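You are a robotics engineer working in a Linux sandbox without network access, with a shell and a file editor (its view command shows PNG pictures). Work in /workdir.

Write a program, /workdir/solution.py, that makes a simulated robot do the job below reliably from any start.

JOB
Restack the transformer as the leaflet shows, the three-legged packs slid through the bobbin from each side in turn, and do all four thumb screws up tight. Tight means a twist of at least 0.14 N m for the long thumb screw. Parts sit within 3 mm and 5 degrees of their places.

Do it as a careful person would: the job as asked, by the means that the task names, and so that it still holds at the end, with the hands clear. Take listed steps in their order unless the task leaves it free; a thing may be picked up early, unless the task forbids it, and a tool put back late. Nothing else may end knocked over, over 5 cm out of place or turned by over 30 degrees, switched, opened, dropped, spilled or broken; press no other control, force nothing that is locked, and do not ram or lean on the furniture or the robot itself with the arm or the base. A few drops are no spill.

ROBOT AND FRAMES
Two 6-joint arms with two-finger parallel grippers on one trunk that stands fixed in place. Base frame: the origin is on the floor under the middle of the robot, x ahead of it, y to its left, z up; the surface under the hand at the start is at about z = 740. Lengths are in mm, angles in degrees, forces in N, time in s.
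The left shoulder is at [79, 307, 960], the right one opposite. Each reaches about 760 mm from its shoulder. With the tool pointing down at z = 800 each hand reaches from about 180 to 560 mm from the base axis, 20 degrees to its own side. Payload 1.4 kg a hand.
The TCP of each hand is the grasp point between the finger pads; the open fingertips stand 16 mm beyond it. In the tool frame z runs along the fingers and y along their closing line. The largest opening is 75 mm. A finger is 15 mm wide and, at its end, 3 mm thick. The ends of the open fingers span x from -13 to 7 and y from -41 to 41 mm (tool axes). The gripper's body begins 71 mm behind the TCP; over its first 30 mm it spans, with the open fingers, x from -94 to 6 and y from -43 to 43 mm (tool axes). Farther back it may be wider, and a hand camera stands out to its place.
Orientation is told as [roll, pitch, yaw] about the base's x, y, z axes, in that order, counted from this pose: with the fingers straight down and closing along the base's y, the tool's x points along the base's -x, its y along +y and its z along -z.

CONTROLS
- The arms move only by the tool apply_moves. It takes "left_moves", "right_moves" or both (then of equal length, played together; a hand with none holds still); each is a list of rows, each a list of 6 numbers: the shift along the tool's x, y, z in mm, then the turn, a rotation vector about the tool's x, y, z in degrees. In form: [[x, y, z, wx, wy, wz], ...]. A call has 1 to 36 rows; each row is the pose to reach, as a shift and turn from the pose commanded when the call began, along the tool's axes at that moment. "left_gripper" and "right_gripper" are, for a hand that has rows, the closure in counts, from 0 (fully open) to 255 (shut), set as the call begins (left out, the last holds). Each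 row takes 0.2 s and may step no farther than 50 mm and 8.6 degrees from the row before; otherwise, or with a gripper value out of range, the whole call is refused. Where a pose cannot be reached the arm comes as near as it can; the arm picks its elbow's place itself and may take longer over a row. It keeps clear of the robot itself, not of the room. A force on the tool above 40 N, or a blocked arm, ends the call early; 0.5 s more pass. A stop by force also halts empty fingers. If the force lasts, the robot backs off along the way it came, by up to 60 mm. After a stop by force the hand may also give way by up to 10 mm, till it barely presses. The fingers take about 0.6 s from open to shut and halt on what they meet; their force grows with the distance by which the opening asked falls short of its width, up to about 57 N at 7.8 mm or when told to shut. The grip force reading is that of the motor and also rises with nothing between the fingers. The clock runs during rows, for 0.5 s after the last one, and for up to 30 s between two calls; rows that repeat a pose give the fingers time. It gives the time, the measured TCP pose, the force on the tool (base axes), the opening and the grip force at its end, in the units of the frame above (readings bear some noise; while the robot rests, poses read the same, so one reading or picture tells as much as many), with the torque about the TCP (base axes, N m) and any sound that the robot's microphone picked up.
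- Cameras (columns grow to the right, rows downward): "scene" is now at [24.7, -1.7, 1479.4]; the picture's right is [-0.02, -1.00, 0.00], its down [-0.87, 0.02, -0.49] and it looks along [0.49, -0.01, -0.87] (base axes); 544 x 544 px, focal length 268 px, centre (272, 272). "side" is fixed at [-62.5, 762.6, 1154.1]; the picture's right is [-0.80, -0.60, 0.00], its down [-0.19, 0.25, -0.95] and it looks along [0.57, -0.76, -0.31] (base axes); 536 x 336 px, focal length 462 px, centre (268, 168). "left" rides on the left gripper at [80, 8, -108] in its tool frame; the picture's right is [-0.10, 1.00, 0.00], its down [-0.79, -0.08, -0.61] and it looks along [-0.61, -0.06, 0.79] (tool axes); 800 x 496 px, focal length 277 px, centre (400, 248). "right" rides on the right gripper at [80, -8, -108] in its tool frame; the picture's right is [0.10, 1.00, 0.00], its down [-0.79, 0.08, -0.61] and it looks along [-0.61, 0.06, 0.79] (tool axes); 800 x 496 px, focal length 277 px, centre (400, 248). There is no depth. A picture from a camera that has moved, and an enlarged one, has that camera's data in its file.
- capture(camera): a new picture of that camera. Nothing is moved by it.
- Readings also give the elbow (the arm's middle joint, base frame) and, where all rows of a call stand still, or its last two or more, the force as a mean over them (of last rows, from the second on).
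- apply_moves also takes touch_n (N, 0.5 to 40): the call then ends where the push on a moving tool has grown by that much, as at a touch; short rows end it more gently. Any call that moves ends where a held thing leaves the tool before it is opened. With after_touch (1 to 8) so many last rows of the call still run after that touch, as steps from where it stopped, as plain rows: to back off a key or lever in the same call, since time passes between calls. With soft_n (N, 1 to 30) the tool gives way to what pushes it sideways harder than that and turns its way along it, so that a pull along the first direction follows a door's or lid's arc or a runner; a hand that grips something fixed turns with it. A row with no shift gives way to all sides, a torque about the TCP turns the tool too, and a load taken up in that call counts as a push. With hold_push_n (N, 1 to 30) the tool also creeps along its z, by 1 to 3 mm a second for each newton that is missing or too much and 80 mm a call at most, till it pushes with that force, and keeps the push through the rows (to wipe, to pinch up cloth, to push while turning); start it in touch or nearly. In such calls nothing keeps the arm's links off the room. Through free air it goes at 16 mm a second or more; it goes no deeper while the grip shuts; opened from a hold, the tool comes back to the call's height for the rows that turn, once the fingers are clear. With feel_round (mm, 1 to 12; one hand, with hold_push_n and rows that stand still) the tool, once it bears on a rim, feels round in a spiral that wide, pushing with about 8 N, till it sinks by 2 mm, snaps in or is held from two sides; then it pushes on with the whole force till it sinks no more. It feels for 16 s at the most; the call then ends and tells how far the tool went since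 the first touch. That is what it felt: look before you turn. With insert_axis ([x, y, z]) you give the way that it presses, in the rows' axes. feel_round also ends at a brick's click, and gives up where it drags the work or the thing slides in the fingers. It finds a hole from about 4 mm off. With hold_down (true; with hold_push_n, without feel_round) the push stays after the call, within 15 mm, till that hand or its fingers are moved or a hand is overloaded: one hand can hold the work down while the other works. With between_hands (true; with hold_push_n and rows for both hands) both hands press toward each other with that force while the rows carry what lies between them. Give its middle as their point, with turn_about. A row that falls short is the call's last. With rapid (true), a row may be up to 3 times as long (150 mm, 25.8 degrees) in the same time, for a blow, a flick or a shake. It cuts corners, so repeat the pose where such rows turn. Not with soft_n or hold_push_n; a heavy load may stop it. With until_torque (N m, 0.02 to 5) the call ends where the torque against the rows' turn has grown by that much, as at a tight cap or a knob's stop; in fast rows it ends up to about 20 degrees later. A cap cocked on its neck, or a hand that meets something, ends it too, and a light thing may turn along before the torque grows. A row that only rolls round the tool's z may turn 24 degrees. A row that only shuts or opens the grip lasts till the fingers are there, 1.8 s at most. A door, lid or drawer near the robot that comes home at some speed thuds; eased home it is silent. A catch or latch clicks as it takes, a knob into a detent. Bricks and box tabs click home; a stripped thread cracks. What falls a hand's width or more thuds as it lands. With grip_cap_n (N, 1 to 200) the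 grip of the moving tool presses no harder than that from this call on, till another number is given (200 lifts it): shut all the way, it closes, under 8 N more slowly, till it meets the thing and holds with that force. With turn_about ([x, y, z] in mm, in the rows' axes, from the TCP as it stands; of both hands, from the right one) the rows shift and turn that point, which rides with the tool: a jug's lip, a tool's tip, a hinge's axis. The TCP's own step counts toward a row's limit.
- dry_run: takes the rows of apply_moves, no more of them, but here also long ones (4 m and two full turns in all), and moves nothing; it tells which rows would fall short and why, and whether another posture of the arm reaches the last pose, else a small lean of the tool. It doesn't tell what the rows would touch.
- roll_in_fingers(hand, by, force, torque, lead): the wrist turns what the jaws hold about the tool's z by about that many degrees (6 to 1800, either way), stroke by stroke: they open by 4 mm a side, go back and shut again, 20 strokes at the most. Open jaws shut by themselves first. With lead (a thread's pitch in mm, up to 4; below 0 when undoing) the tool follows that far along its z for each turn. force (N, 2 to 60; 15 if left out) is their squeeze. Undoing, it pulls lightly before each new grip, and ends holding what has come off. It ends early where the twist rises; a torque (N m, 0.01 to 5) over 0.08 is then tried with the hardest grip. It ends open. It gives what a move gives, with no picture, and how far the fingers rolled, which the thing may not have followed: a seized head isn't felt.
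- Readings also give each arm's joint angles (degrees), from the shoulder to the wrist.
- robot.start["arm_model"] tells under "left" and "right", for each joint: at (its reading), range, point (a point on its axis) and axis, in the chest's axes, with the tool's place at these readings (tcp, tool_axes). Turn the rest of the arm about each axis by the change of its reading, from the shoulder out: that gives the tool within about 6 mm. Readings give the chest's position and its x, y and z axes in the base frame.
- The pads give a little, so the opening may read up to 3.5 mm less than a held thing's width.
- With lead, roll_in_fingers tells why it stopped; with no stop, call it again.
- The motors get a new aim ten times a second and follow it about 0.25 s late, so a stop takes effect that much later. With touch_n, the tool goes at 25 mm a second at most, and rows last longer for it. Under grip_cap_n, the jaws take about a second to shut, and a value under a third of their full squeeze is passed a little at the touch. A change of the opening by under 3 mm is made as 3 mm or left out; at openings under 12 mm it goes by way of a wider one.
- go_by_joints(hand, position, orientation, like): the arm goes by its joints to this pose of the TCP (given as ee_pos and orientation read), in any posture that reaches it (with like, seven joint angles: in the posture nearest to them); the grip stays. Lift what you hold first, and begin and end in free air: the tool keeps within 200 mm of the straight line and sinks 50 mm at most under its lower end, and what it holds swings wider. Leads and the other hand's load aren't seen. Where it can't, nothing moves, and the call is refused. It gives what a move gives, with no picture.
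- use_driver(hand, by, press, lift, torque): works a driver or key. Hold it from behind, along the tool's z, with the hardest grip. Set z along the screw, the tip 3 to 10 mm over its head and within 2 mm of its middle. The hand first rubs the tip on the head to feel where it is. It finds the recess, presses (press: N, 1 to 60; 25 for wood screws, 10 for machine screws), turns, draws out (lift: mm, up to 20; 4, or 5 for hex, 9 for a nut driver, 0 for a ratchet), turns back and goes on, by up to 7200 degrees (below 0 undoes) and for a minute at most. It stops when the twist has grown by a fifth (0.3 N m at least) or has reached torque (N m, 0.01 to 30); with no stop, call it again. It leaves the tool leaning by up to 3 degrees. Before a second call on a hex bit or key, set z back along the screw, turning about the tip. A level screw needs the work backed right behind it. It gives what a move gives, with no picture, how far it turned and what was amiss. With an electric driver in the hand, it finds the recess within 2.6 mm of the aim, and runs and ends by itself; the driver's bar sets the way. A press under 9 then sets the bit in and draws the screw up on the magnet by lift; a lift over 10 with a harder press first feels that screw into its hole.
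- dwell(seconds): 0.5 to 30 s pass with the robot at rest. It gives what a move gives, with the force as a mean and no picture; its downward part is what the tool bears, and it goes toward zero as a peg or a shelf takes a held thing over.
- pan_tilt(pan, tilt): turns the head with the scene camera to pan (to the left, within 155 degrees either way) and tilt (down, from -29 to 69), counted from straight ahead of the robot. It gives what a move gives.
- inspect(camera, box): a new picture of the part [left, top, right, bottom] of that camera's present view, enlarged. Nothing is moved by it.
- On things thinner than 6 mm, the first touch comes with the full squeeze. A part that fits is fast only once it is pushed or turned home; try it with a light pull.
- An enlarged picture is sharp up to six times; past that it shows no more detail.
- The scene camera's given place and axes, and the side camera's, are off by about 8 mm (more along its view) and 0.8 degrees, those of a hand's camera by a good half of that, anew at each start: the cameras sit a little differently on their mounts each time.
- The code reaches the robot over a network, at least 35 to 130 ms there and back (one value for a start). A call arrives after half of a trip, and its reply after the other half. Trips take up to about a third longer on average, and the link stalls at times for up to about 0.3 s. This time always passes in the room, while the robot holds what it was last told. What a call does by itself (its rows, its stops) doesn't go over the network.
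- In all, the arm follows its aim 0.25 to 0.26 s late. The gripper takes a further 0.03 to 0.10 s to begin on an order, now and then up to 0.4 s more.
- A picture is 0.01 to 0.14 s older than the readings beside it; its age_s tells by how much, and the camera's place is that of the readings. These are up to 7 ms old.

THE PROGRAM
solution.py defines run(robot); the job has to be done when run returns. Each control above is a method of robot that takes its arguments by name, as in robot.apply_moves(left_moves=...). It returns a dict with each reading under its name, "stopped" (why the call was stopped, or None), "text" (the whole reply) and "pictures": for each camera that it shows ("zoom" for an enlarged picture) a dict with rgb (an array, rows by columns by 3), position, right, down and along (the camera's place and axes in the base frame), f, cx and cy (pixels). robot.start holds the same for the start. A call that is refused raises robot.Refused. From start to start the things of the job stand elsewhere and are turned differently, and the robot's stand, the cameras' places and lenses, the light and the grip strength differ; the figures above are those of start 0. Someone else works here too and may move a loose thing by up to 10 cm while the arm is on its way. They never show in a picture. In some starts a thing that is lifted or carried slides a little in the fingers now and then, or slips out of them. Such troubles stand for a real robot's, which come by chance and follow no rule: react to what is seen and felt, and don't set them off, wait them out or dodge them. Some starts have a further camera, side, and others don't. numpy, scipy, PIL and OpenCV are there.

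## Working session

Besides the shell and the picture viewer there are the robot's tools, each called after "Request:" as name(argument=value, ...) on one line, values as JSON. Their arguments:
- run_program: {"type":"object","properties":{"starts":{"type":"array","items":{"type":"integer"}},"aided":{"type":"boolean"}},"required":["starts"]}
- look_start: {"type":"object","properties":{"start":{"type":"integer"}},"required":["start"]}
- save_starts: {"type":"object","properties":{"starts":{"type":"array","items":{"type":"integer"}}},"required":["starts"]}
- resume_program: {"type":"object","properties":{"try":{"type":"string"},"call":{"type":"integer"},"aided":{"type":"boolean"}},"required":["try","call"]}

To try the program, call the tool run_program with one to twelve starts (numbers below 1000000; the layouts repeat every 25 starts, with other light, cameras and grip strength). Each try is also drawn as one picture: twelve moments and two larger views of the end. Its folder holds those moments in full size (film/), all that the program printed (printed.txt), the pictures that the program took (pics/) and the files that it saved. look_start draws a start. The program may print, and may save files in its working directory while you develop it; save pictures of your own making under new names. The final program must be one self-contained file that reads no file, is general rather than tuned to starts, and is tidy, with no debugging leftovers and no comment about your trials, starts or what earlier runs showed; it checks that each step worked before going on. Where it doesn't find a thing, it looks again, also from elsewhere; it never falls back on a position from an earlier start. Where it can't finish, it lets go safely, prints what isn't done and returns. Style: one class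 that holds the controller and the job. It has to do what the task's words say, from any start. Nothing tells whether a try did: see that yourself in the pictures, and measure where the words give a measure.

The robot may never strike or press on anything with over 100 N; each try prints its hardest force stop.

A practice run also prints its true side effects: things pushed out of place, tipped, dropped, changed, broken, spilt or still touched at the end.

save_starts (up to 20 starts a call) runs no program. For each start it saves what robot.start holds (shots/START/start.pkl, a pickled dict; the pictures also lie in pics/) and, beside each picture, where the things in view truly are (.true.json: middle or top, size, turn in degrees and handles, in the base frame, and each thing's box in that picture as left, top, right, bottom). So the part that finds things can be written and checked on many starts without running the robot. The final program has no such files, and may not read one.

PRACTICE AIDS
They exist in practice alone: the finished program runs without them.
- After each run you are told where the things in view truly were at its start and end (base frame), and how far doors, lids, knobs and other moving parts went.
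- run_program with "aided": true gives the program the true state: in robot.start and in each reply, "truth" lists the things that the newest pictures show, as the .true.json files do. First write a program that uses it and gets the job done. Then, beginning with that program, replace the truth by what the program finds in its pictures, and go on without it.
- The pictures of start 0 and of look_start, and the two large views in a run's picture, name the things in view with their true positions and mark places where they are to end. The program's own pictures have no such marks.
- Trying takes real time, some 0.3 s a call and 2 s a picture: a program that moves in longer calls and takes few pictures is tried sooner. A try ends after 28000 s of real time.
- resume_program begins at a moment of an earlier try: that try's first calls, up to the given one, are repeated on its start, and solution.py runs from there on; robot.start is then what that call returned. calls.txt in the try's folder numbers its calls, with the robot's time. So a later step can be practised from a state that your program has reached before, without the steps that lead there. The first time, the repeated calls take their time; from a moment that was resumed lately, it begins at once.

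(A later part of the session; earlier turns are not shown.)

```bash
cd /workdir && cat src/job.py
```

```text
class Restacker:
    """The controller of the two arms, and the job of restacking the transformer."""

    def __init__(self, robot):
        self.robot, self.reply = robot, robot.start
        pictures = robot.start["pictures"]
        self.command = {h: read_pose(self.reply, h) for h in SIDE}
        self.in_step = {h: False for h in SIDE}
        self.mounts = {h: inv(self.command[h]) @ camera_pose(pictures[h]) for h in SIDE}
        self.lenses = {c: make_view(pictures[c], ORIGIN) for c in ("left", "right", "scene")}
        self.scene_pose = ORIGIN
        self.foot_guess = pose(None, [460, 30, TABLE_HEIGHT - TABLE_Z])
        self.errors = np.zeros(len(ERROR_SPREAD))
        self.sightings = {h: [] for h in SIDE}
        self.finger_fits = {}
        self.fix = {h: ORIGIN for h in SIDE}
        self.slack = {h: np.zeros(6) for h in SIDE}
        self.play = {h: 0.0 for h in SIDE}
        self.things, self.rails, self.board, self.work = [], [], ORIGIN, FOOT
        self.held, self.retreat = None, None

    # ------------------------------------------------------------ where the hands truly are
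    def own_errors(self, hand, errors=None):
        """Joint offsets (6), the camera mount's error (6) and the sag of the joints that bear weight (4)."""
        errors = self.errors if errors is None else errors
        return errors[6:22] if hand == "left" else errors[22:38]

    def foot_pose(self, errors=None):
        return twisted(self.foot_guess, (self.errors if errors is None else errors)[:6])

    def mount(self, hand, errors=None):
        return twisted(self.mounts[hand], self.own_errors(hand, errors)[6:12])

    def joint_errors(self, hand, q, errors=None):
        own, a = self.own_errors(hand, errors), np.radians(q)
        forearm, wrist = a[..., 1] + a[..., 2] - 0.24, a[..., 1] + a[..., 2] + a[..., 3]
        load = np.stack([np.sin(a[..., 1]) - 0.7, np.sin(forearm) - 0.9, np.sin(wrist), np.cos(a[..., 4])], -1)
        offsets = np.zeros(np.shape(q)) + own[:6]
        offsets[..., 1:5] += own[12:16] * load
        return offsets

    def modelled(self, hand, q, errors=None):
        """The tool's pose in the work's frame at these joint readings."""
        return inv(self.foot_pose(errors)) @ forward(hand, q + self.joint_errors(hand, q, errors))

    def joints(self, hand):
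        """The joint readings, the first with its gear's play taken up."""
        return inverse(hand, read_pose(self.reply, hand)) + [self.play[hand], 0, 0, 0, 0, 0]

    def tool_pose(self, hand):
        return self.fix[hand] @ self.modelled(hand, self.joints(hand))

    def joints_for(self, hand, T):
        q = inverse(hand, self.foot_pose() @ inv(self.fix[hand]) @ T)
        return q - self.joint_errors(hand, q)

    def opening(self, hand):
        return self.reply[hand + "_opening"]

    def calibrate(self):
        """Solves for the arms' and cameras' errors from all sightings of the foot and of the fingers."""
        def misses(errors):
            out = [errors / ERROR_SPREAD]
            for hand, seen in self.sightings.items():
                if seen:
                    T = self.modelled(hand, np.array([s["q"] for s in seen]), errors) @ self.mount(hand, errors)
                    T = T @ np.array([s["foot"] for s in seen])
                    out.append(np.einsum("nij,nj->ni", np.array([s["weight"] for s in seen]), np.c_[T[:, :3, 3], rotvec(T)]).ravel())
                if hand in self.finger_fits:
                    tool_in_camera, weight = self.finger_fits[hand]
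                    out.append(weight @ twist(self.mount(hand, errors) @ tool_in_camera, ORIGIN))
            return np.concatenate(out)

        for step in range(3):
            r = misses(self.errors)
            J = np.array([misses(self.errors + 1e-3 * e) - r for e in np.eye(len(self.errors))]).T / 1e-3
            w = np.ones(len(r)) if step == 0 else 1 / np.sqrt(1 + (r / 2) ** 2)
            w[:len(self.errors)] = 1
            self.errors = self.errors - np.linalg.solve(J.T @ (J * w[:, None]), J.T @ (w * r))
        self.fix = {h: ORIGIN for h in SIDE}

    def add_sighting(self, hand, view, fit):
        q = self.joints(hand)
        T = self.modelled(hand, q + np.vstack([np.zeros(6), np.diag(JOINT_PLAY)]))
        T = T[1:] @ inv(T[0])
        play = np.c_[T[:, :3, 3], rotvec(T)]
        spread = np.linalg.inv(fit["info"]) + play.T @ play + np.diag([0.15, 0.15, 0.15, 0.05, 0.05, 0.05]) ** 2
        self.sightings[hand].append({"q": q, "foot": inv(view["T"]) @ fit["T"], "weight": np.linalg.cholesky(np.linalg.inv(spread)).T})
        self.calibrate()

    # ------------------------------------------------------------ motion
    def send(self, hand, angles, **options):
        """Plays rows of joint commands; tells whether all of them were played."""
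        commands, link, speed = [self.command[hand]], self.joints(hand)[0], 0.0
        for q in np.clip(angles, LIMITS[:, 0] + 2, LIMITS[:, 1]):
            start, end = commands[-1], forward(hand, q)
            d = twist(end, start)
            n = int(max(np.linalg.norm(d[:3]) / 49, np.linalg.norm(d[3:]) / 8.55)) + 1
            commands += [between(start, end, k / n) for k in range(1, n + 1)]
            moved = np.clip(link, q[0] - LAG[0], q[0] + LAG[0]) - link
            link, speed = link + moved, moved if abs(moved) > 0.01 else speed
        link += 2 * BACKLASH * np.sign(speed) * np.clip(2 * abs(speed) - 0.8, 0, 1)
        for i in range(1, len(commands), 36):
            back = inv(self.command[hand])
            rows = [[float(v) for v in twist(back @ T, ORIGIN)] for T in commands[i:i + 36]]
            self.reply = self.robot.apply_moves(**{hand + "_moves": rows}, **options)
            self.command[hand] = commands[i:i + 36][-1]
            if self.reply["stopped"] or "out of reach" in self.reply["text"]:
                log('STOP', self.reply["stopped"], self.reply["text"][-200:])  #D
                self.command[hand], self.in_step[hand], self.play[hand] = read_pose(self.reply, hand), False, 0.0
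                return False
        self.play[hand] = float(np.clip(link - inverse(hand, read_pose(self.reply, hand))[0], -BACKLASH, BACKLASH))
        return True

    def follow(self, hand, path, **options):
        """Leads the joints through the readings, each commanded ahead by as much as friction holds it back."""
        if (path[-1] < LIMITS[:, 0] + 2).any() or (path[-1] > LIMITS[:, 1]).any():
            raise RuntimeError("a pose is out of the %s arm's reach" % hand)
        angles, q = [], self.joints(hand)
        lead = np.clip(inverse(hand, self.command[hand]) - self.slack[hand] - q, -LAG, LAG)
        for goal in path:
            lead, q = np.clip(lead + 10 * (goal - q), -LAG, LAG), goal
            angles.append(q + lead + self.slack[hand])
        return self.send(hand, angles, **options)

    def glide(self, hand, *poses, step=12.0, **options):
        """Moves the tool through the poses on straight lines."""
        path = [self.tool_pose(hand)]
        for end in poses:
            start = path[-1]
            d = twist(end, start)
            n = int(max(np.linalg.norm(d[:3]) / step, np.linalg.norm(d[3:]) / 8)) + 1
            path += [between(start, end, k / n) for k in range(1, n + 1)]
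        if not self.follow(hand, self.joints_for(hand, np.array(path[1:])), **options):
            raise RuntimeError("the %s arm was stopped: %s" % (hand, self.reply["stopped"]))

    def resume_step(self, hand):
        """Gives the arm an absolute command, so that the commanded pose is known again."""
        if not self.in_step[hand]:
            T = read_pose(self.reply, hand)
            try:
                self.reply = self.robot.go_by_joints(hand=hand, position=self.reply[hand + "_ee_pos"],
                                                     orientation=self.reply[hand + "_orientation"])
            except self.robot.Refused:
                log('REFUSED resume')  #D
                return
            self.command[hand], self.in_step[hand] = T, True

    def swing(self, hand, *joint_goals):
        """Moves the joints evenly through the given readings."""
        path = [self.joints(hand)]
        for goal in joint_goals:
            T = forward(hand, np.linspace(path[-1], goal, 21))
            shift = np.linalg.norm(np.diff(T[:, :3, 3], axis=0), axis=1).max()
            angle = np.linalg.norm(rotvec(T[1:] @ np.linalg.inv(T[:-1])), axis=1).max()
            n = int(20 * max(shift / (30 if self.holds(hand) else 45), angle / 8.2)) + 1
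            path += list(np.linspace(path[-1], goal, n + 1)[1:])
        self.slack[hand] = np.zeros(6)
        if not self.follow(hand, path[1:] + path[-1:]):
            raise RuntimeError("the %s arm was stopped: %s" % (hand, self.reply["stopped"]))

    def miss(self, hand, T, marks):
        """How far, along each axis, the tool's marks are at the most from where T puts them."""
        return np.abs(move(T, marks) - move(self.tool_pose(hand), marks)).max(0)

    def learn(self, hand, T):
        """Corrects the later commands by the miss of a move to T; a small miss is mostly chance."""
        size = np.linalg.norm(twist(T, self.tool_pose(hand))) ** 2
        change = 0.8 * size / (size + 0.6) * (self.joints_for(hand, T) - self.joints(hand))
        self.slack[hand] = np.clip(self.slack[hand] + change, -SLACK_LIMIT, SLACK_LIMIT)

    def approach(self, hand, T, run_up, tolerance, marks=FINGER_MARKS, tries=4):
        """Comes to a pose from one side, anew till the tool's marks rest within the tolerance; tells whether they do."""
        start = shifted(T, run_up)
        for attempt in range(tries):
            self.glide(hand, start, start, between(start, T, 0.4), between(start, T, 0.75), T)
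            trace(self, hand, T, attempt)  #D
            self.learn(hand, T)
            if (self.miss(hand, T, marks) < tolerance).all():
                return True
        return False

    def jaws(self, hand, opening, rows=None, **options):
        """Opens or shuts the fingers, the joints commanded to where they rest."""
        counts = int(round(np.clip(255 * (1 - opening / 75), 0, 255)))
        rows = rows or 1 + int(abs(opening - self.opening(hand)) / 25)
        self.send(hand, [self.joints(hand) + self.slack[hand]] * rows, **{hand + "_gripper": counts}, **options)
        return self.opening(hand)

    # ------------------------------------------------------------ room to move
    def holds(self, hand):
        return self.held is not None and self.held["hand"] == hand

    def hand_items(self, hand, T=None):
        """The hand's shape and that of its load, with their poses."""
        T = self.tool_pose(hand) if T is None else T
        load = [(self.held["kind"], T @ self.held["grip"])] if self.holds(hand) else []
        return [(hand_shape(round(self.opening(hand))), T)] + load

    def arm_points(self, hand, q):
        links = move(inv(self.foot_pose()), forward(hand, q, links=True))
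        return np.vstack([np.linspace(a, b, 6) for a, b in zip(links[1:], links[2:])])

    def arm_solids(self, hand, T):
        """The solids of the hand, its fingers near shut, and of its arm, with the tool at T."""
        links = [(corners + p, planes - np.outer(planes[:, :3] @ p, [0, 0, 0, 1]))
                 for p in self.arm_points(hand, self.joints_for(hand, T)) for corners, planes in LINK["solids"]]
        return moved_solids(T, hand_shape(HEAD_WIDTH)["solids"]) + links

    def pose_of(self, thing):
        return self.tool_pose(thing["hand"]) @ thing["grip"] if thing is self.held else thing["T"]

    def items(self, *without):
        return [(t["kind"], self.pose_of(t)) for t in self.things if not any(t is other for other in without)]

    def surroundings(self, hand=None, without=None):
        """All that a hand must keep off, the other arm too if the hand is named; the floors count a little lower than they are."""
        items = [(model, lifted(self.board, -1.0)) for model in (ROOM, FIXTURE)] + [(self.work, ORIGIN), (MAST, inv(self.foot_pose()))]
        items += self.rails + self.items(without, self.held)
        if hand:
            other = OTHER[hand]
            items += self.hand_items(other) + [(LINK, pose(None, p)) for p in self.arm_points(other, self.joints(other))]
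        return bulk(items)

    def room_at(self, hand, body, T, world, far=15.0):
        """The clearance of the hand and the arm with the tool at T."""
        arm = gap(self.arm_points(hand, self.joints_for(hand, T)), world, 45 + far) - 45
        return min(clearance(body, T, world, far), arm)

    def route(self, hand, goal, margin):
        """Joint goals that lead to the goal's readings over all obstacles."""
        world, body = self.surroundings(hand), bulk(self.hand_items(hand, ORIGIN))
        ends = [self.joints(hand), goal]
        poses = [self.fix[hand] @ self.modelled(hand, q) for q in ends]
        needs = [min(margin, clearance(body, T, world, margin) - 1.5) for T in poses]
        best = None
        for height, inward in ((-99, 0), (50, 0), (80, 0), (110, 0), (140, 30), (180, 60), (220, 120)):
            path = list(ends)
            for k, T in enumerate(poses):
                if T[2, 3] < height - 10:
                    back = unit(np.r_[move(inv(self.foot_pose()), [60, 300 * SIDE[hand], 0])[:2] - T[:2, 3], 0])
                    via = self.joints_for(hand, shifted(T, inward * back + [0, 0, height - T[2, 3]]))
                    path.insert(len(path) - 1, np.clip(via, LIMITS[:, 0] + [4, 4, 20, 4, 4, 4], LIMITS[:, 1] - 4))
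            steps = np.vstack([np.linspace(a, b, int(np.abs(b - a).max() / 4 + np.abs(b - a)[:3].max() / 2) + 2) for a, b in zip(path, path[1:])])
            worst = margin
            for q, T in zip(steps, self.fix[hand] @ self.modelled(hand, steps)):
                need = min([margin] + [n + 0.15 * np.linalg.norm(twist(T, end)) for n, end in zip(needs, poses)])
                worst = min(worst, clearance(body, T, world, margin) - need, gap(self.arm_points(hand, q), world, 60) - 45)
                if best and worst < best[0]:
                    break
            if best is None or worst > best[0]:
                best = worst, path[1:]
            if worst >= 0:
                break
        if best[0] < -0.7 * margin:
            raise RuntimeError("no free way for the %s hand" % hand)
        return best[1]

    def travel(self, hand, T, margin=15.0):
        self.resume_step(hand)
        if np.linalg.norm(twist(T, self.tool_pose(hand))) > 90:
            self.fix[hand] = ORIGIN
        self.swing(hand, *self.route(hand, self.joints_for(hand, T), margin))
        trace(self, hand, T, -1)  #D

    def park(self, hand):
        rest = inv(self.foot_pose()) @ tool(20 * SIDE[hand], 0, 0, [250, 520 * SIDE[hand], 1000])
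        if np.linalg.norm(twist(rest, self.tool_pose(hand))) > 40:
            self.travel(hand, rest, 25)

    # ------------------------------------------------------------ looking
    def cover(self, camera):
        """The solids of the hands that may stand in a camera's way."""
        return [s for hand in SIDE for model, T in self.hand_items(hand)[:1]
                for s in moved_solids(T, model["solids"][:9] if hand == camera else model["solids"])]

    def eye(self, camera):
        return self.scene_pose if camera == "scene" else self.tool_pose(camera) @ self.mount(camera)

    def picture(self, camera, points, margin=8.0):
        """A view of the camera, enlarged to hold the points and margin mm round them."""
        lens = dict(self.lenses[camera], T=self.eye(camera))
        full = np.array(lens["rgb"].shape[1::-1])
        uv, depth = project(lens, points)
        pad = margin * lens["f"] / max(depth.mean(), 50)
        low, high = np.clip(uv.min(0) - pad, 0, full), np.clip(uv.max(0) + pad, 0, full)
        size = full * np.clip(((high - low) / full).max(), 1 / 6, 1)
        corner = np.clip((low + high - size) / 2, 0, full - size)
        reply = self.robot.inspect(camera=camera, box=[int(v) for v in np.r_[corner, corner + size]])
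        return make_view(reply["pictures"]["zoom"], lens["T"], self.cover(camera))

    def overview(self):
        """Enlarged tiles of the scene camera over the whole board, joined into one view."""
        uv = project(dict(self.lenses["scene"], T=self.scene_pose), move(self.board, [(x, y, BOARD_Z) for x in (-205, 215) for y in (-490, 490)]))[0]
        low, high = np.clip(uv.min(0), 0, 544), np.clip(uv.max(0), 0, 544)
        counts = np.ceil((high - low) / 105).astype(int)
        size = int(((high - low) / counts).max())
        left, top = np.clip((low + high - counts * size) / 2, 0, 544 - counts * size).astype(int).tolist()
        tiles = [[self.robot.inspect(camera="scene", box=[u, v, u + size, v + size])["pictures"]["zoom"]
                  for u in range(left, left + counts[0] * size, size)] for v in range(top, top + counts[1] * size, size)]
        whole = dict(tiles[0][0], rgb=np.vstack([np.hstack([tile["rgb"] for tile in row]) for row in tiles]))
        return make_view(whole, self.scene_pose, self.cover("scene"))

    def viewpoints(self, hand, target, distances, heights=(35, 50, 65, 80)):
        """Reachable tool poses from which the hand's camera looks at the target past its fingers."""
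        poses = []
        for height in heights:
            for heading in range(0, 360, 20):
                towards = turn("z", heading) @ turn("y", height)
                for spin in (0, 45, -45, 90, -90):
                    R = towards @ turn("x", spin) @ turn("y", -76) @ DOWN
                    poses += [pose(R, target - d * towards[:, 0] - R @ self.mount(hand)[:3, 3]) for d in distances]
        poses = np.array(poses)
        q = self.joints_for(hand, poses)
        return poses[reserve(q) > 6], q[reserve(q) > 6]

    def viewpoint(self, hand, points, cost, distances=(190, 240), blockers=(), margin=20.0, heights=(35, 50, 65, 80)):
        """The cheapest free pose for a look at the points; cost takes the sight line's direction and the joint angles."""
        target = points.mean(0)
        world, body = self.surroundings(hand), bulk(self.hand_items(hand, ORIGIN))
        poses, q = self.viewpoints(hand, target, distances, heights)
        eyes = (poses @ self.mount(hand))[:, :3, 3]
        costs = np.array([cost(unit(target - eye), angles) + np.linalg.norm(target - eye) / 200 for eye, angles in zip(eyes, q)])
        best, choice = np.inf, None
        for i in np.argsort(costs):
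            if costs[i] >= best:
                break
            total = costs[i] + 8 * hidden(points, eyes[i], in_line(blockers, eyes[i], target, 50)).mean()
            if total < best and self.room_at(hand, body, poses[i], world, margin) > margin - 0.01:
                best, choice = total, poses[i]
        return choice

    def part_solids(self, *without):
        return [s for model, T in self.items(*without) for s in moved_solids(T, model["solids"])]

    def fixed_solids(self):
        return self.work["solids"] + moved_solids(self.board, RACK_SHAPE["solids"])

    def known_solids(self, without=None):
        return self.fixed_solids() + self.part_solids(without)

    def fit_foot(self, view, radius):
        """Where the foot shows in the view, at most radius mm from where it should."""
        view = crop(view, ORIGIN[:3, 3], 130, self.part_solids())
        spread = np.array([0.5, 0.5, 0.5, 0.12, 0.12, 0.15]) * radius
        guesses = [ORIGIN]
        if radius > 12:
            guesses = [pose(turn("z", yaw), step * unit(view["T"][:3, 3])) for yaw in (-6, -3, 0, 3, 6) for step in (-12, 0, 12)]
        starts = search(self.work, guesses, view, radius, grain=1.0 if radius > 12 else 0.6, keep=3 if radius > 12 else 1)
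        reaches = (3, 2, 1.5, 1, 0.6, 0.4, 0.3) if radius > 5 else (1.5, 1, 0.6, 0.4, 0.3)
        fits = [refine(self.work, T, [view], spread, ORIGIN, reaches) for T in starts + ([ORIGIN] if radius < 12 else [])]
        return max(fits, key=lambda fit: fit["match"], default={"match": 0.0, "T": ORIGIN})

    def anchor(self, hand, view, T):
        """Corrects the hand's pose, and the view's, by the pose T at which the work was seen."""
        self.fix[hand] = inv(T) @ self.fix[hand]
        view["T"], view["cover"] = self.eye(hand), self.cover(hand)

    def find_foot(self):
        """Finds the foot with the scene camera, which sets the work's frame."""
        for pan, tilt in ((0, 58), (12, 52), (-12, 64)):
            self.reply = self.robot.pan_tilt(pan=pan, tilt=tilt)
            picture = self.robot.capture(camera="scene")["pictures"]["scene"]
            camera = camera_pose(picture)
            whole = make_view(picture, camera)
            for uv in blobs(whole, "blue", 110, self.foot_guess[:3, 3])[:4]:
                place = on_level(whole, uv, TABLE_HEIGHT - TABLE_Z + PLATE_Z) - [0, 0, PLATE_Z]
                self.scene_pose = inv(pose(None, place)) @ camera
                view = dict(self.picture("scene", FOOT["points"], 45), cover=[])
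                starts = search(FOOT, [pose(turn("z", yaw)) for yaw in range(-12, 13, 4)], view, 35, grain=1.0)
                fit = max((refine(FOOT, T, [view], (20, 20, 20, 0.6, 0.6, 2), None, (3, 2, 1.5, 1, 0.6, 0.4)) for T in starts),
                          key=lambda item: item["match"], default={"match": 0.0})
                log('foot', place, fit["match"])  #D
                if fit["match"] > 0.55:
                    self.scene_pose = inv(fit["T"]) @ self.scene_pose
                    middle = project(whole, place + fit["T"][:3, 3])[0]
                    self.foot_guess = pose(turn("z", rotvec(fit["T"])[2]), on_level(whole, middle, place[2]))
                    return
        raise RuntimeError("the transformer's foot was not found")

    def survey(self):
        """Looks over the whole board with the scene camera, the arms out of the way."""
        for hand in SIDE:
            self.park(hand)
        view = self.overview()
        fixture = joined([(self.work, ORIGIN), (FIXTURE, self.board)])
        fit = refine(fixture, ORIGIN, [dict(view, cover=view["cover"] + self.part_solids(), cache={})], (2, 2, 4, 0.6, 0.6, 0.6), None, (5, 3, 2, 1.2, 0.8))
        log('survey', fit["match"], twist(fit["T"], ORIGIN))  #D
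        if fit["match"] > 0.4:
            view["T"] = self.scene_pose = inv(fit["T"]) @ self.scene_pose
        self.notice(view, 6, KINDS)

    def refit(self, thing, view, radius, spread=(6, 6, 3, 5, 5, 8), level=True):
        """The part's fit near its known pose."""
        T = thing["T"]
        guesses = [pose(turn("z", yaw) @ T[:3, :3], T[:3, 3]) for yaw in ((-7, 0, 7) if radius > 6 else (0,))]
        return fit_part(thing["kind"], guesses, crop(view, T[:3, 3], 75 + radius, self.known_solids(thing)), radius, spread, level, keep=2)

    def in_view(self, thing, view):
        """The share of the part that the view should show."""
        points = move(thing["T"], thing["kind"]["points"][::4])
        uv, depth = project(view, points)
        inside = (depth > 20) & (uv > 0).all(1) & (uv < view["rgb"].shape[1::-1]).all(1)
        blockers = in_line(view["cover"] + self.known_solids(thing), view["T"][:3, 3], thing["T"][:3, 3], 65)
        return float((inside & ~hidden(points, view["T"][:3, 3], blockers)).mean())

    def notice(self, view, radius, kinds):
        """Brings the list of loose parts up to date with a view."""
        for thing in [t for t in self.things if not t["placed"] and t is not self.held]:
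            share = self.in_view(thing, view)
            if share > 0.45:
                fit = self.refit(thing, view, radius)
                log('  refit', thing["kind"]["name"], round(share, 2), round(fit["score"], 2), twist(fit.get("T", thing["T"]), thing["T"]))  #D
                if fit["score"] > LIKELY:
                    thing["T"] = right_way_up(thing["kind"], fit["T"])
                elif share > 0.75:
                    self.things = [t for t in self.things if t is not thing]
        for kind in kinds:
            if self.work is STACK and kind["rails"]:
                continue
            missing = kind["count"] - sum(t["kind"] is kind for t in self.things)
            for fit in find_parts(kind, view, self.known_solids() + moved_solids(self.board, ROOM["solids"][1:]), missing, self.board) if missing > 0 else []:
                log('  found', kind["name"], round(fit["score"], 2), twist(fit["T"], ORIGIN))  #D
                self.things.append({"kind": kind, "T": right_way_up(kind, fit["T"]), "placed": False})
        keep(self, view, 'notice')  #D

    def calibrate_fingers(self, hand):
        """Finds the fingers in their own camera's pictures, at two openings."""
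        T, known = ORIGIN, np.diag(1 / np.array([6, 6, 8, 0.7, 0.7, 0.7]) ** 2)
        for opening in (40, 75):
            outline = finger_outline(self.jaws(hand, opening, 4))
            view = self.picture(hand, move(self.tool_pose(hand), outline["points"]), 14)
            view["T"], view["cover"] = self.mount(hand), []
            starts = [T]
            if opening < 75:
                starts = search(outline, [pose(None, step * unit(view["T"][:3, 3])) for step in (-10, -5, 0, 5, 10)], view, 14, keep=4)
            fit = max((refine(outline, start, [view], known, T, (2.5, 1.6, 1, 0.6, 0.4, 0.3)) for start in starts), key=lambda item: item["match"])
            log(hand, 'fingers', round(fit["match"], 2), twist(fit["T"], ORIGIN))  #D
            if fit["match"] < 0.45:
                return
            T, known = fit["T"], fit["info"]
        spread = np.linalg.inv(known) + np.diag([0.1, 0.1, 0.1, 0.2, 0.1, 0.1]) ** 2
        self.finger_fits[hand] = inv(self.mount(hand)) @ T, np.linalg.cholesky(np.linalg.inv(spread)).T
        self.calibrate()

    def calibrate_arm(self, hand):
        """Looks at the foot from several postures, each as unlike the earlier ones as can be."""
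        tried, frame = [], np.array([(x, y, 0.0) for x in (-30, 0, 30) for y in (-25, 0, 25)])

        def cost(direction, q):
            if not tried:
                return np.abs(q[3:] - [45, 90, 0]).sum() / 40 + abs(direction[2] + 0.85)
            strain = np.maximum(np.abs(q[3:] - [50, 90, 0]) - [45, 40, 100], 0).sum()
            return (strain - min(np.linalg.norm((q - other) * [2, 2, 1, 1, 1.3, 0.5]) for other in tried)) / 25

        while len(self.sightings[hand]) < 5 and len(tried) < 9:
            first = len(self.sightings[hand]) < 2
            T = self.viewpoint(hand, frame, cost, (240,) if first else (200,), self.part_solids(), 45 if first else 25, (50, 65, 80))
            if T is None:
                break
            self.travel(hand, T, 40 if first else 25)
            tried.append(self.joints(hand))
            if hand not in self.finger_fits:
                self.calibrate_fingers(hand)
            view = self.picture(hand, FOOT["points"], 30 if first else 10)
            fit = self.fit_foot(view, 35 if first else 14)
            log(hand, 'sight', round(fit["match"], 2), twist(fit["T"], ORIGIN), tried[-1].round())  #D
            if fit["match"] > 0.55:
                self.add_sighting(hand, view, fit)
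        if len(self.sightings[hand]) < 3:
            raise RuntimeError("the %s hand's camera doesn't find the foot" % hand)
        self.park(hand)

    def set_up(self):
        for hand in SIDE:
            self.park(hand)
        self.find_foot()
        self.survey()
        self.rails = [(t["kind"]["rails"], pose(turn("z", bearing(t["T"][:3, 0])), (*t["T"][:2, 3], BOARD_Z + 11)))
                      for t in self.things if t["kind"]["rails"]]
        for hand in SIDE:
            self.calibrate_arm(hand)
```

```bash
cd /workdir && sed -n 1,250p src/job2.py
```

```text
    # ------------------------------------------------------------ planning a grip
    def place_costs(self, hand, places, step):
        """The cost of each tool pose (step's poses by grips) for letting go; without end where the arm doesn't reach."""
        at_goal, at_entry = self.joints_for(hand, places), self.joints_for(hand, shifted(places, step["entry"] + [0, 0, 10]))
        costs = strain(at_goal) + step["costs"][:, None] - 0.7 * places[..., :3, 0] @ step["outward"]
        costs += 0.6 * (1 + places[..., 2, 2]) + np.abs(at_goal[..., 4] - 90) / 60
        if step["watched"]:
            costs += 9 * np.maximum(SIDE[hand] * places[..., 1, 2] + 0.55, 0)
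        return np.where(np.minimum(reserve(at_goal), reserve(at_entry)) > 4, costs, np.inf)

    def plan(self, thing, T, step, hands=tuple(SIDE), near=None):
        """The cheapest way to take the part from T to one of the step's poses, or None."""
        picks, widths, costs = grip_options(thing["kind"], T)
        goals, world, options = step["poses"], self.surroundings(without=thing), []
        if near is not None:
            costs = costs + [np.linalg.norm(twist(P, near)) / 25 for P in picks]
        for hand in hands if len(picks) and len(goals) else ():
            q = self.joints_for(hand, picks)
            able = np.flatnonzero(np.minimum(reserve(q), reserve(self.joints_for(hand, shifted(picks, 40 * way_out(picks)))) + 3) > 4)
            total = (costs + strain(q))[able] + self.place_costs(hand, goals[:, None] @ (inv(T) @ picks[able]), step) - SIDE[hand] * T[1, 3] / 800
            options += [(total[g, i], hand, able[i], g) for g, i in np.argwhere(np.isfinite(total))]

        @lru_cache(maxsize=None)
        def at_pick(hand, i):
            rooms = []
            for spare in (12, 6):
                opening = min(int(widths[i]) + spare, 75)
                room = min(self.room_at(hand, hand_bulk(opening), shifted(picks[i], d * way_out(picks[i])), world, 6) for d in (0, 14, 34))
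                rooms.append((0.4 * (6 - room) + (12 - spare) / 6 if room > 1.2 else np.inf, opening))
            return min(rooms)[0] + 1.5 * self.screened(hand, picks[i], thing["kind"], T), min(rooms)[1]

        best = None
        for cost, hand, i, g in sorted(options, key=lambda option: option[0]):
            if best and cost >= best["cost"] - 0.3:
                break
            cost += at_pick(hand, i)[0]
            if cost < (best["cost"] if best else np.inf):
                room = self.room_to_place(hand, goals[g] @ inv(T) @ picks[i], widths[i], step, world)
                if room > 1.0 and (not best or cost + 0.4 * (6 - room) < best["cost"]):
                    best = {"cost": cost + 0.4 * (6 - room), "hand": hand, "pick": picks[i], "opening": at_pick(hand, i)[1],
                            "width": widths[i], "goal": goals[g]}
        return best

    def screened(self, hand, pick, kind, T):
        """The share of a part at T that the rack or the work hides from the hand's camera over its grip."""
        eye = (shifted(pick, 30 * way_out(pick)) @ self.mount(hand))[:3, 3]
        return hidden(move(T, kind["points"][::4]), eye, self.fixed_solids()).mean()

    def room_to_place(self, hand, T, width, step, world):
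        """The hand's clearance as it lets go at T; none if it hides from the scene camera what that has to watch."""
        if step["watched"]:
            shank = step["poses"][0, :3, 3] - [(0, 0, depth) for depth in (40, 30, 20, 10)]
            if hidden(shank, self.scene_pose[:3, 3], self.arm_solids(hand, shifted(T, step["entry"]))).any():
                return 0.0
        room = self.room_at(hand, hand_bulk(min(int(width) + 7, 75)), T, world, 6)
        for opening, pose_ in ((int(width), T), (int(width), shifted(T, step["entry"])), (min(int(width) + 7, 75), shifted(T, 20 * way_out(T)))):
            if room > 0:
                room = min(room, self.room_at(hand, hand_bulk(opening), pose_, world, 6))
        return room

    def goal_for(self, step):
        """The step's cheapest pose for the part as it is held, or None."""
        hand, world = self.held["hand"], self.surroundings()
        places = step["poses"] @ inv(self.held["grip"])
        costs = self.place_costs(hand, places[:, None], step)[:, 0]
        for g in np.argsort(costs)[:np.isfinite(costs).sum()]:
            if self.room_to_place(hand, places[g], self.held["width"], step, world) > 0.5:
                return step["poses"][g]
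        return None

    def free_spots(self, thing):
        """Clear places on the board within easy reach, one for each hand."""
        taken = bulk([(self.work, ORIGIN), (RACK_SHAPE, self.board)] + self.rails + self.items(thing))["points"][:, :2]
        spots = move(self.board, [(x, y, 0) for x in range(-125, 106, 15) for y in range(-345, 346, 15)])[:, :2]
        room = np.array([np.linalg.norm(taken - spot, axis=1).min() for spot in spots])
        middles = [move(inv(self.foot_pose()), [380, 60 * SIDE[hand], TABLE_HEIGHT])[:2] for hand in SIDE]
        return [spots[np.argmin(np.linalg.norm(spots - middle, axis=1) + 12 * np.maximum(58 - room, 0))] for middle in middles]

    def step_aside(self, thing, rests, then=None):
        """A move that lays the part on the board; each pose is priced by the move that is to follow from there."""
        kind, poses, costs = thing["kind"], [], []
        for spot in self.free_spots(thing):
            for R in [turn("z", yaw) @ rest for rest in rests for yaw in range(0, kind["period"], 30)]:
                T = laid_down(kind, R, spot, self.board)
                plan = self.plan(thing, T, then) if then else {"cost": 0.0}
                if plan:
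                    poses += [T @ twin for twin in twins_of(kind)]
                    costs += [plan["cost"]] * len(twins_of(kind))
        return {"kind": kind, "poses": np.array(poses), "costs": np.array(costs), "entry": np.array([0, 0, 14.0]), "outward": np.zeros(3), "watched": False}

    def choose(self, step):
        """The part to take next, its move and the plan for that: the step itself, or else a move aside that makes the step easy."""
        kind = step["kind"]
        if not self.loose(kind):
            self.search_for(kind)
        options, aside = [], step
        for rests in (None, kind["rests"][:1], kind["rests"]):
            if rests:
                aside = self.step_aside(self.loose(kind)[0], rests, aside)
            plans = [(t, aside, self.plan(t, t["T"], aside)) for t in self.loose(kind)]
            options += [(plan["cost"] + (move_ is not step) + t.get("failures", 0), t, move_, plan) for t, move_, plan in plans if plan]
            log('  options', [round(o[0], 1) for o in options])  #D
            if options and (rests or min(option[0] for option in options) < 6):
                return min(options, key=lambda option: option[0])[1:]
        raise RuntimeError("no hand can take a %s" % kind["name"])

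    def loose(self, kind):
        return [t for t in self.things if t["kind"] is kind and not t["placed"]]

    def search_for(self, kind):
        """Looks for a missing part, with the scene camera and then with the hands' cameras."""
        self.survey()
        for spot in [(150, -220), (110, 0), (0, 0), (120, 220), (0, -380), (0, 380), (-130, -150), (-130, 150), (0, -200), (0, 200)]:
            if self.loose(kind):
                return
            points = move(self.board, [(spot[0] + x, spot[1] + y, BOARD_Z + 2) for x in (-20, 0, 20) for y in (-60, 0, 60)])
            hand = "left" if move(self.foot_pose(), points[4])[1] > 0 else "right"
            if self.view_from_above(hand, points):
                self.notice(self.picture(hand, points, 70), 10, [kind])
        if not self.loose(kind):
            raise RuntimeError("a %s is nowhere to be seen" % kind["name"])

    # ------------------------------------------------------------ taking a part
    def look_at(self, hand, thing, radius):
        """Measures a lying part, and its neighbours, with the hand's camera; tells whether it is there, or hidden as it should be."""
        kind = thing["kind"]
        view = self.picture(hand, move(thing["T"], kind["points"]), 12 + 2 * radius)
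        screened = self.in_view(thing, view) < 0.3
        if radius > 5 or screened:
            fit = refine(joined([(self.work, ORIGIN), (FIXTURE, self.board)]), ORIGIN, [dict(view, cover=view["cover"] + self.part_solids(), cache={})],
                         (2.5, 2.5, 2.5, 0.15, 0.15, 0.15), None, (4, 3, 2, 1.2, 0.8))
            log('  fixture', round(fit["match"], 2), fit["count"], twist(fit["T"], ORIGIN))  #D
            if fit["match"] > 0.42:
                self.anchor(hand, view, fit["T"])
        if screened:
            keep(self, view, 'screened')  #D
            return True
        fit = self.refit(thing, view, radius, (4, 4, 3, 6, 6, 8))
        log('  look', kind["name"], round(fit["score"], 2), fit["count"], twist(fit.get("T", thing["T"]), thing["T"]))  #D
        if fit["score"] < (LIKELY if radius > 5 else LIKELY - 0.08):
            keep(self, view, 'lost')  #D
            return False
        height = height_over_floor(kind, fit["T"], self.board)
        height -= RAIL_HEIGHT if kind["rails"] and height > RAIL_HEIGHT / 2 else 0
        height = height if height < 5 else 0.0
        self.anchor(hand, view, lifted(ORIGIN, height))
        thing["T"] = right_way_up(kind, lifted(fit["T"], -height))
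        for other in self.things if radius > 5 else ():
            if other is not thing and not other["placed"] and self.in_view(other, view) > 0.6:
                fit = self.refit(other, view, 6)
                if fit["score"] > SURE:
                    other["T"] = right_way_up(other["kind"], fit["T"])
        keep(self, view, 'look')  #D
        return True

    def view_from_above(self, hand, points):
        """Brings the hand's camera to where it sees the points from above; tells whether there is such a place."""
        T = self.viewpoint(hand, points, lambda direction, q: strain(q) + 3 * direction[2], (190, 240), self.fixed_solids(), 30, (50, 65, 80, 90))
        if T is not None:
            self.park(OTHER[hand])
            self.travel(hand, T, 25)
        return T is not None

    def pick(self, thing, step, plan):
        """Takes the part, looking again on the way down; gives the plan as carried out, or None."""
        hand, kind = plan["hand"], thing["kind"]
        self.park(OTHER[hand])
        if self.screened(hand, plan["pick"], kind, thing["T"]) > 0.4 and self.view_from_above(hand, move(thing["T"], kind["points"][::4])):
            if not self.look_at(hand, thing, 12):
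                return self.look_for(hand, thing)
            plan = self.plan(thing, thing["T"], step, (hand,), plan["pick"])
            if plan is None:
                return None
        self.travel(hand, shifted(plan["pick"], 42 * way_out(plan["pick"])))
        self.jaws(hand, plan["opening"])
        for height, radius in ((42, 12), (16, 4)):
            if radius < 5:
                self.approach(hand, shifted(plan["pick"], height * way_out(plan["pick"])), 8 * way_out(plan["pick"]), 2.5, tries=2)
            if not self.look_at(hand, thing, radius):
                self.withdraw(hand)
                return self.look_for(hand, thing)
            earlier, plan = plan, self.plan(thing, thing["T"], step, (hand,), plan["pick"])
            if plan is None or np.linalg.norm(twist(plan["pick"], earlier["pick"])) > (25 if radius > 5 else 12):
                return self.withdraw(hand)
            if plan["opening"] != earlier["opening"]:
                self.jaws(hand, plan["opening"])
        if not self.grasp(hand, thing, plan["pick"], plan["width"], plan["opening"]):
            return None
        self.glide(hand, shifted(plan["pick"], 35 * way_out(plan["pick"])), step=8)
        self.measure_grip(self.picture(hand, move(self.pose_of(thing), kind["points"]), 12))
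        return plan

    def grasp(self, hand, thing, T, width, opening):
        """Brings the open fingers to T and shuts them on the part; tells whether they hold it."""
        self.approach(hand, T, 7 * way_out(T), (1.3, 1.3, 0.8), FINGER_MARKS[:2] * [1, 0.4, 1])
        log('  at pick', twist(self.tool_pose(hand), T))  #D
        grip = inv(T) @ thing["T"]
        grip[[0, 2], 3] = (inv(self.tool_pose(hand)) @ thing["T"])[[0, 2], 3]
        self.jaws(hand, 0, 7, grip_cap_n=thing["kind"]["force"])
        log('  gripped', self.opening(hand), self.reply[hand + "_grip_force"])  #D
        if not self.has_width(hand, width):
            self.jaws(hand, opening, 3)
            self.withdraw(hand)
            return False
        thing.update(hand=hand, grip=grip, width=width, match=0.0, placed=False)
        self.held = thing
        return True

    def has_width(self, hand, width):
        return max(width - 4, 0.25) < self.opening(hand) < width + 2.5

    def withdraw(self, hand, height=35):
        self.resume_step(hand)
        T = self.tool_pose(hand)
        self.glide(hand, shifted(T, height * way_out(T)), step=10)

    def look_for(self, hand, thing):
        """Forgets a part that is not where it was, and looks round for it."""
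        self.things = [t for t in self.things if t is not thing]
        self.notice(self.picture(hand, thing["T"][None, :3, 3], 130), 8, [thing["kind"]])

    def measure_grip(self, view):
        """Fits the held part in the view, also if it has slid in the fingers."""
        thing, kind = self.held, self.held["kind"]
        hand, T = thing["hand"], self.pose_of(thing)
        P = self.tool_pose(hand)
        views = [crop(view, T[:3, 3], 90, self.known_solids(thing))]
        axes = np.kron(np.eye(2), P[:3, :3].T)
        loose = axes.T @ np.diag(1 / np.array([4, 1, 4, 2, kind["pivot"], 2]) ** 2) @ axes
        fit = refine(kind, T, views, 16 * loose, None, (1.0, 0.6, 0.4, 0.3))
        if fit["match"] < 0.9 * thing["match"] or not thing["match"]:
            pivots = [P @ grip for grip in pivoted(thing["grip"], 18 if kind["pivot"] > 2 else 0)]
            need = evidence(fit) + (0.06 if thing["match"] else -0.02) * fit["count"]
            for start in [T] + search(kind, pivots, views[0], 9):
                wide = refine(kind, start, views, loose, None, (2.5, 1.6, 1.0, 0.6, 0.4, 0.3))
                if evidence(wide) > need:
                    fit = polish(kind, wide, views, loose, T)
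                    need = evidence(fit)
        log('  grip', round(fit["match"], 2), fit["count"], twist(inv(P) @ fit["T"], thing["grip"]))  #D
        if fit["match"] > 0.4:
            thing["grip"], thing["match"] = inv(P) @ fit["T"], fit["match"]

    # ------------------------------------------------------------ putting a part in its place
    def sight_work(self, hand, radius):
        """A picture of the work, by which the hand's pose is corrected."""
        points = np.vstack([FOOT["points"]] + [move(self.pose_of(t), t["kind"]["points"]) for t in self.things if t["placed"] or t is self.held])
        view = self.picture(hand, points, 2 + radius)
        fit = self.fit_foot(view, radius)
        if fit["match"] < 0.5:
```

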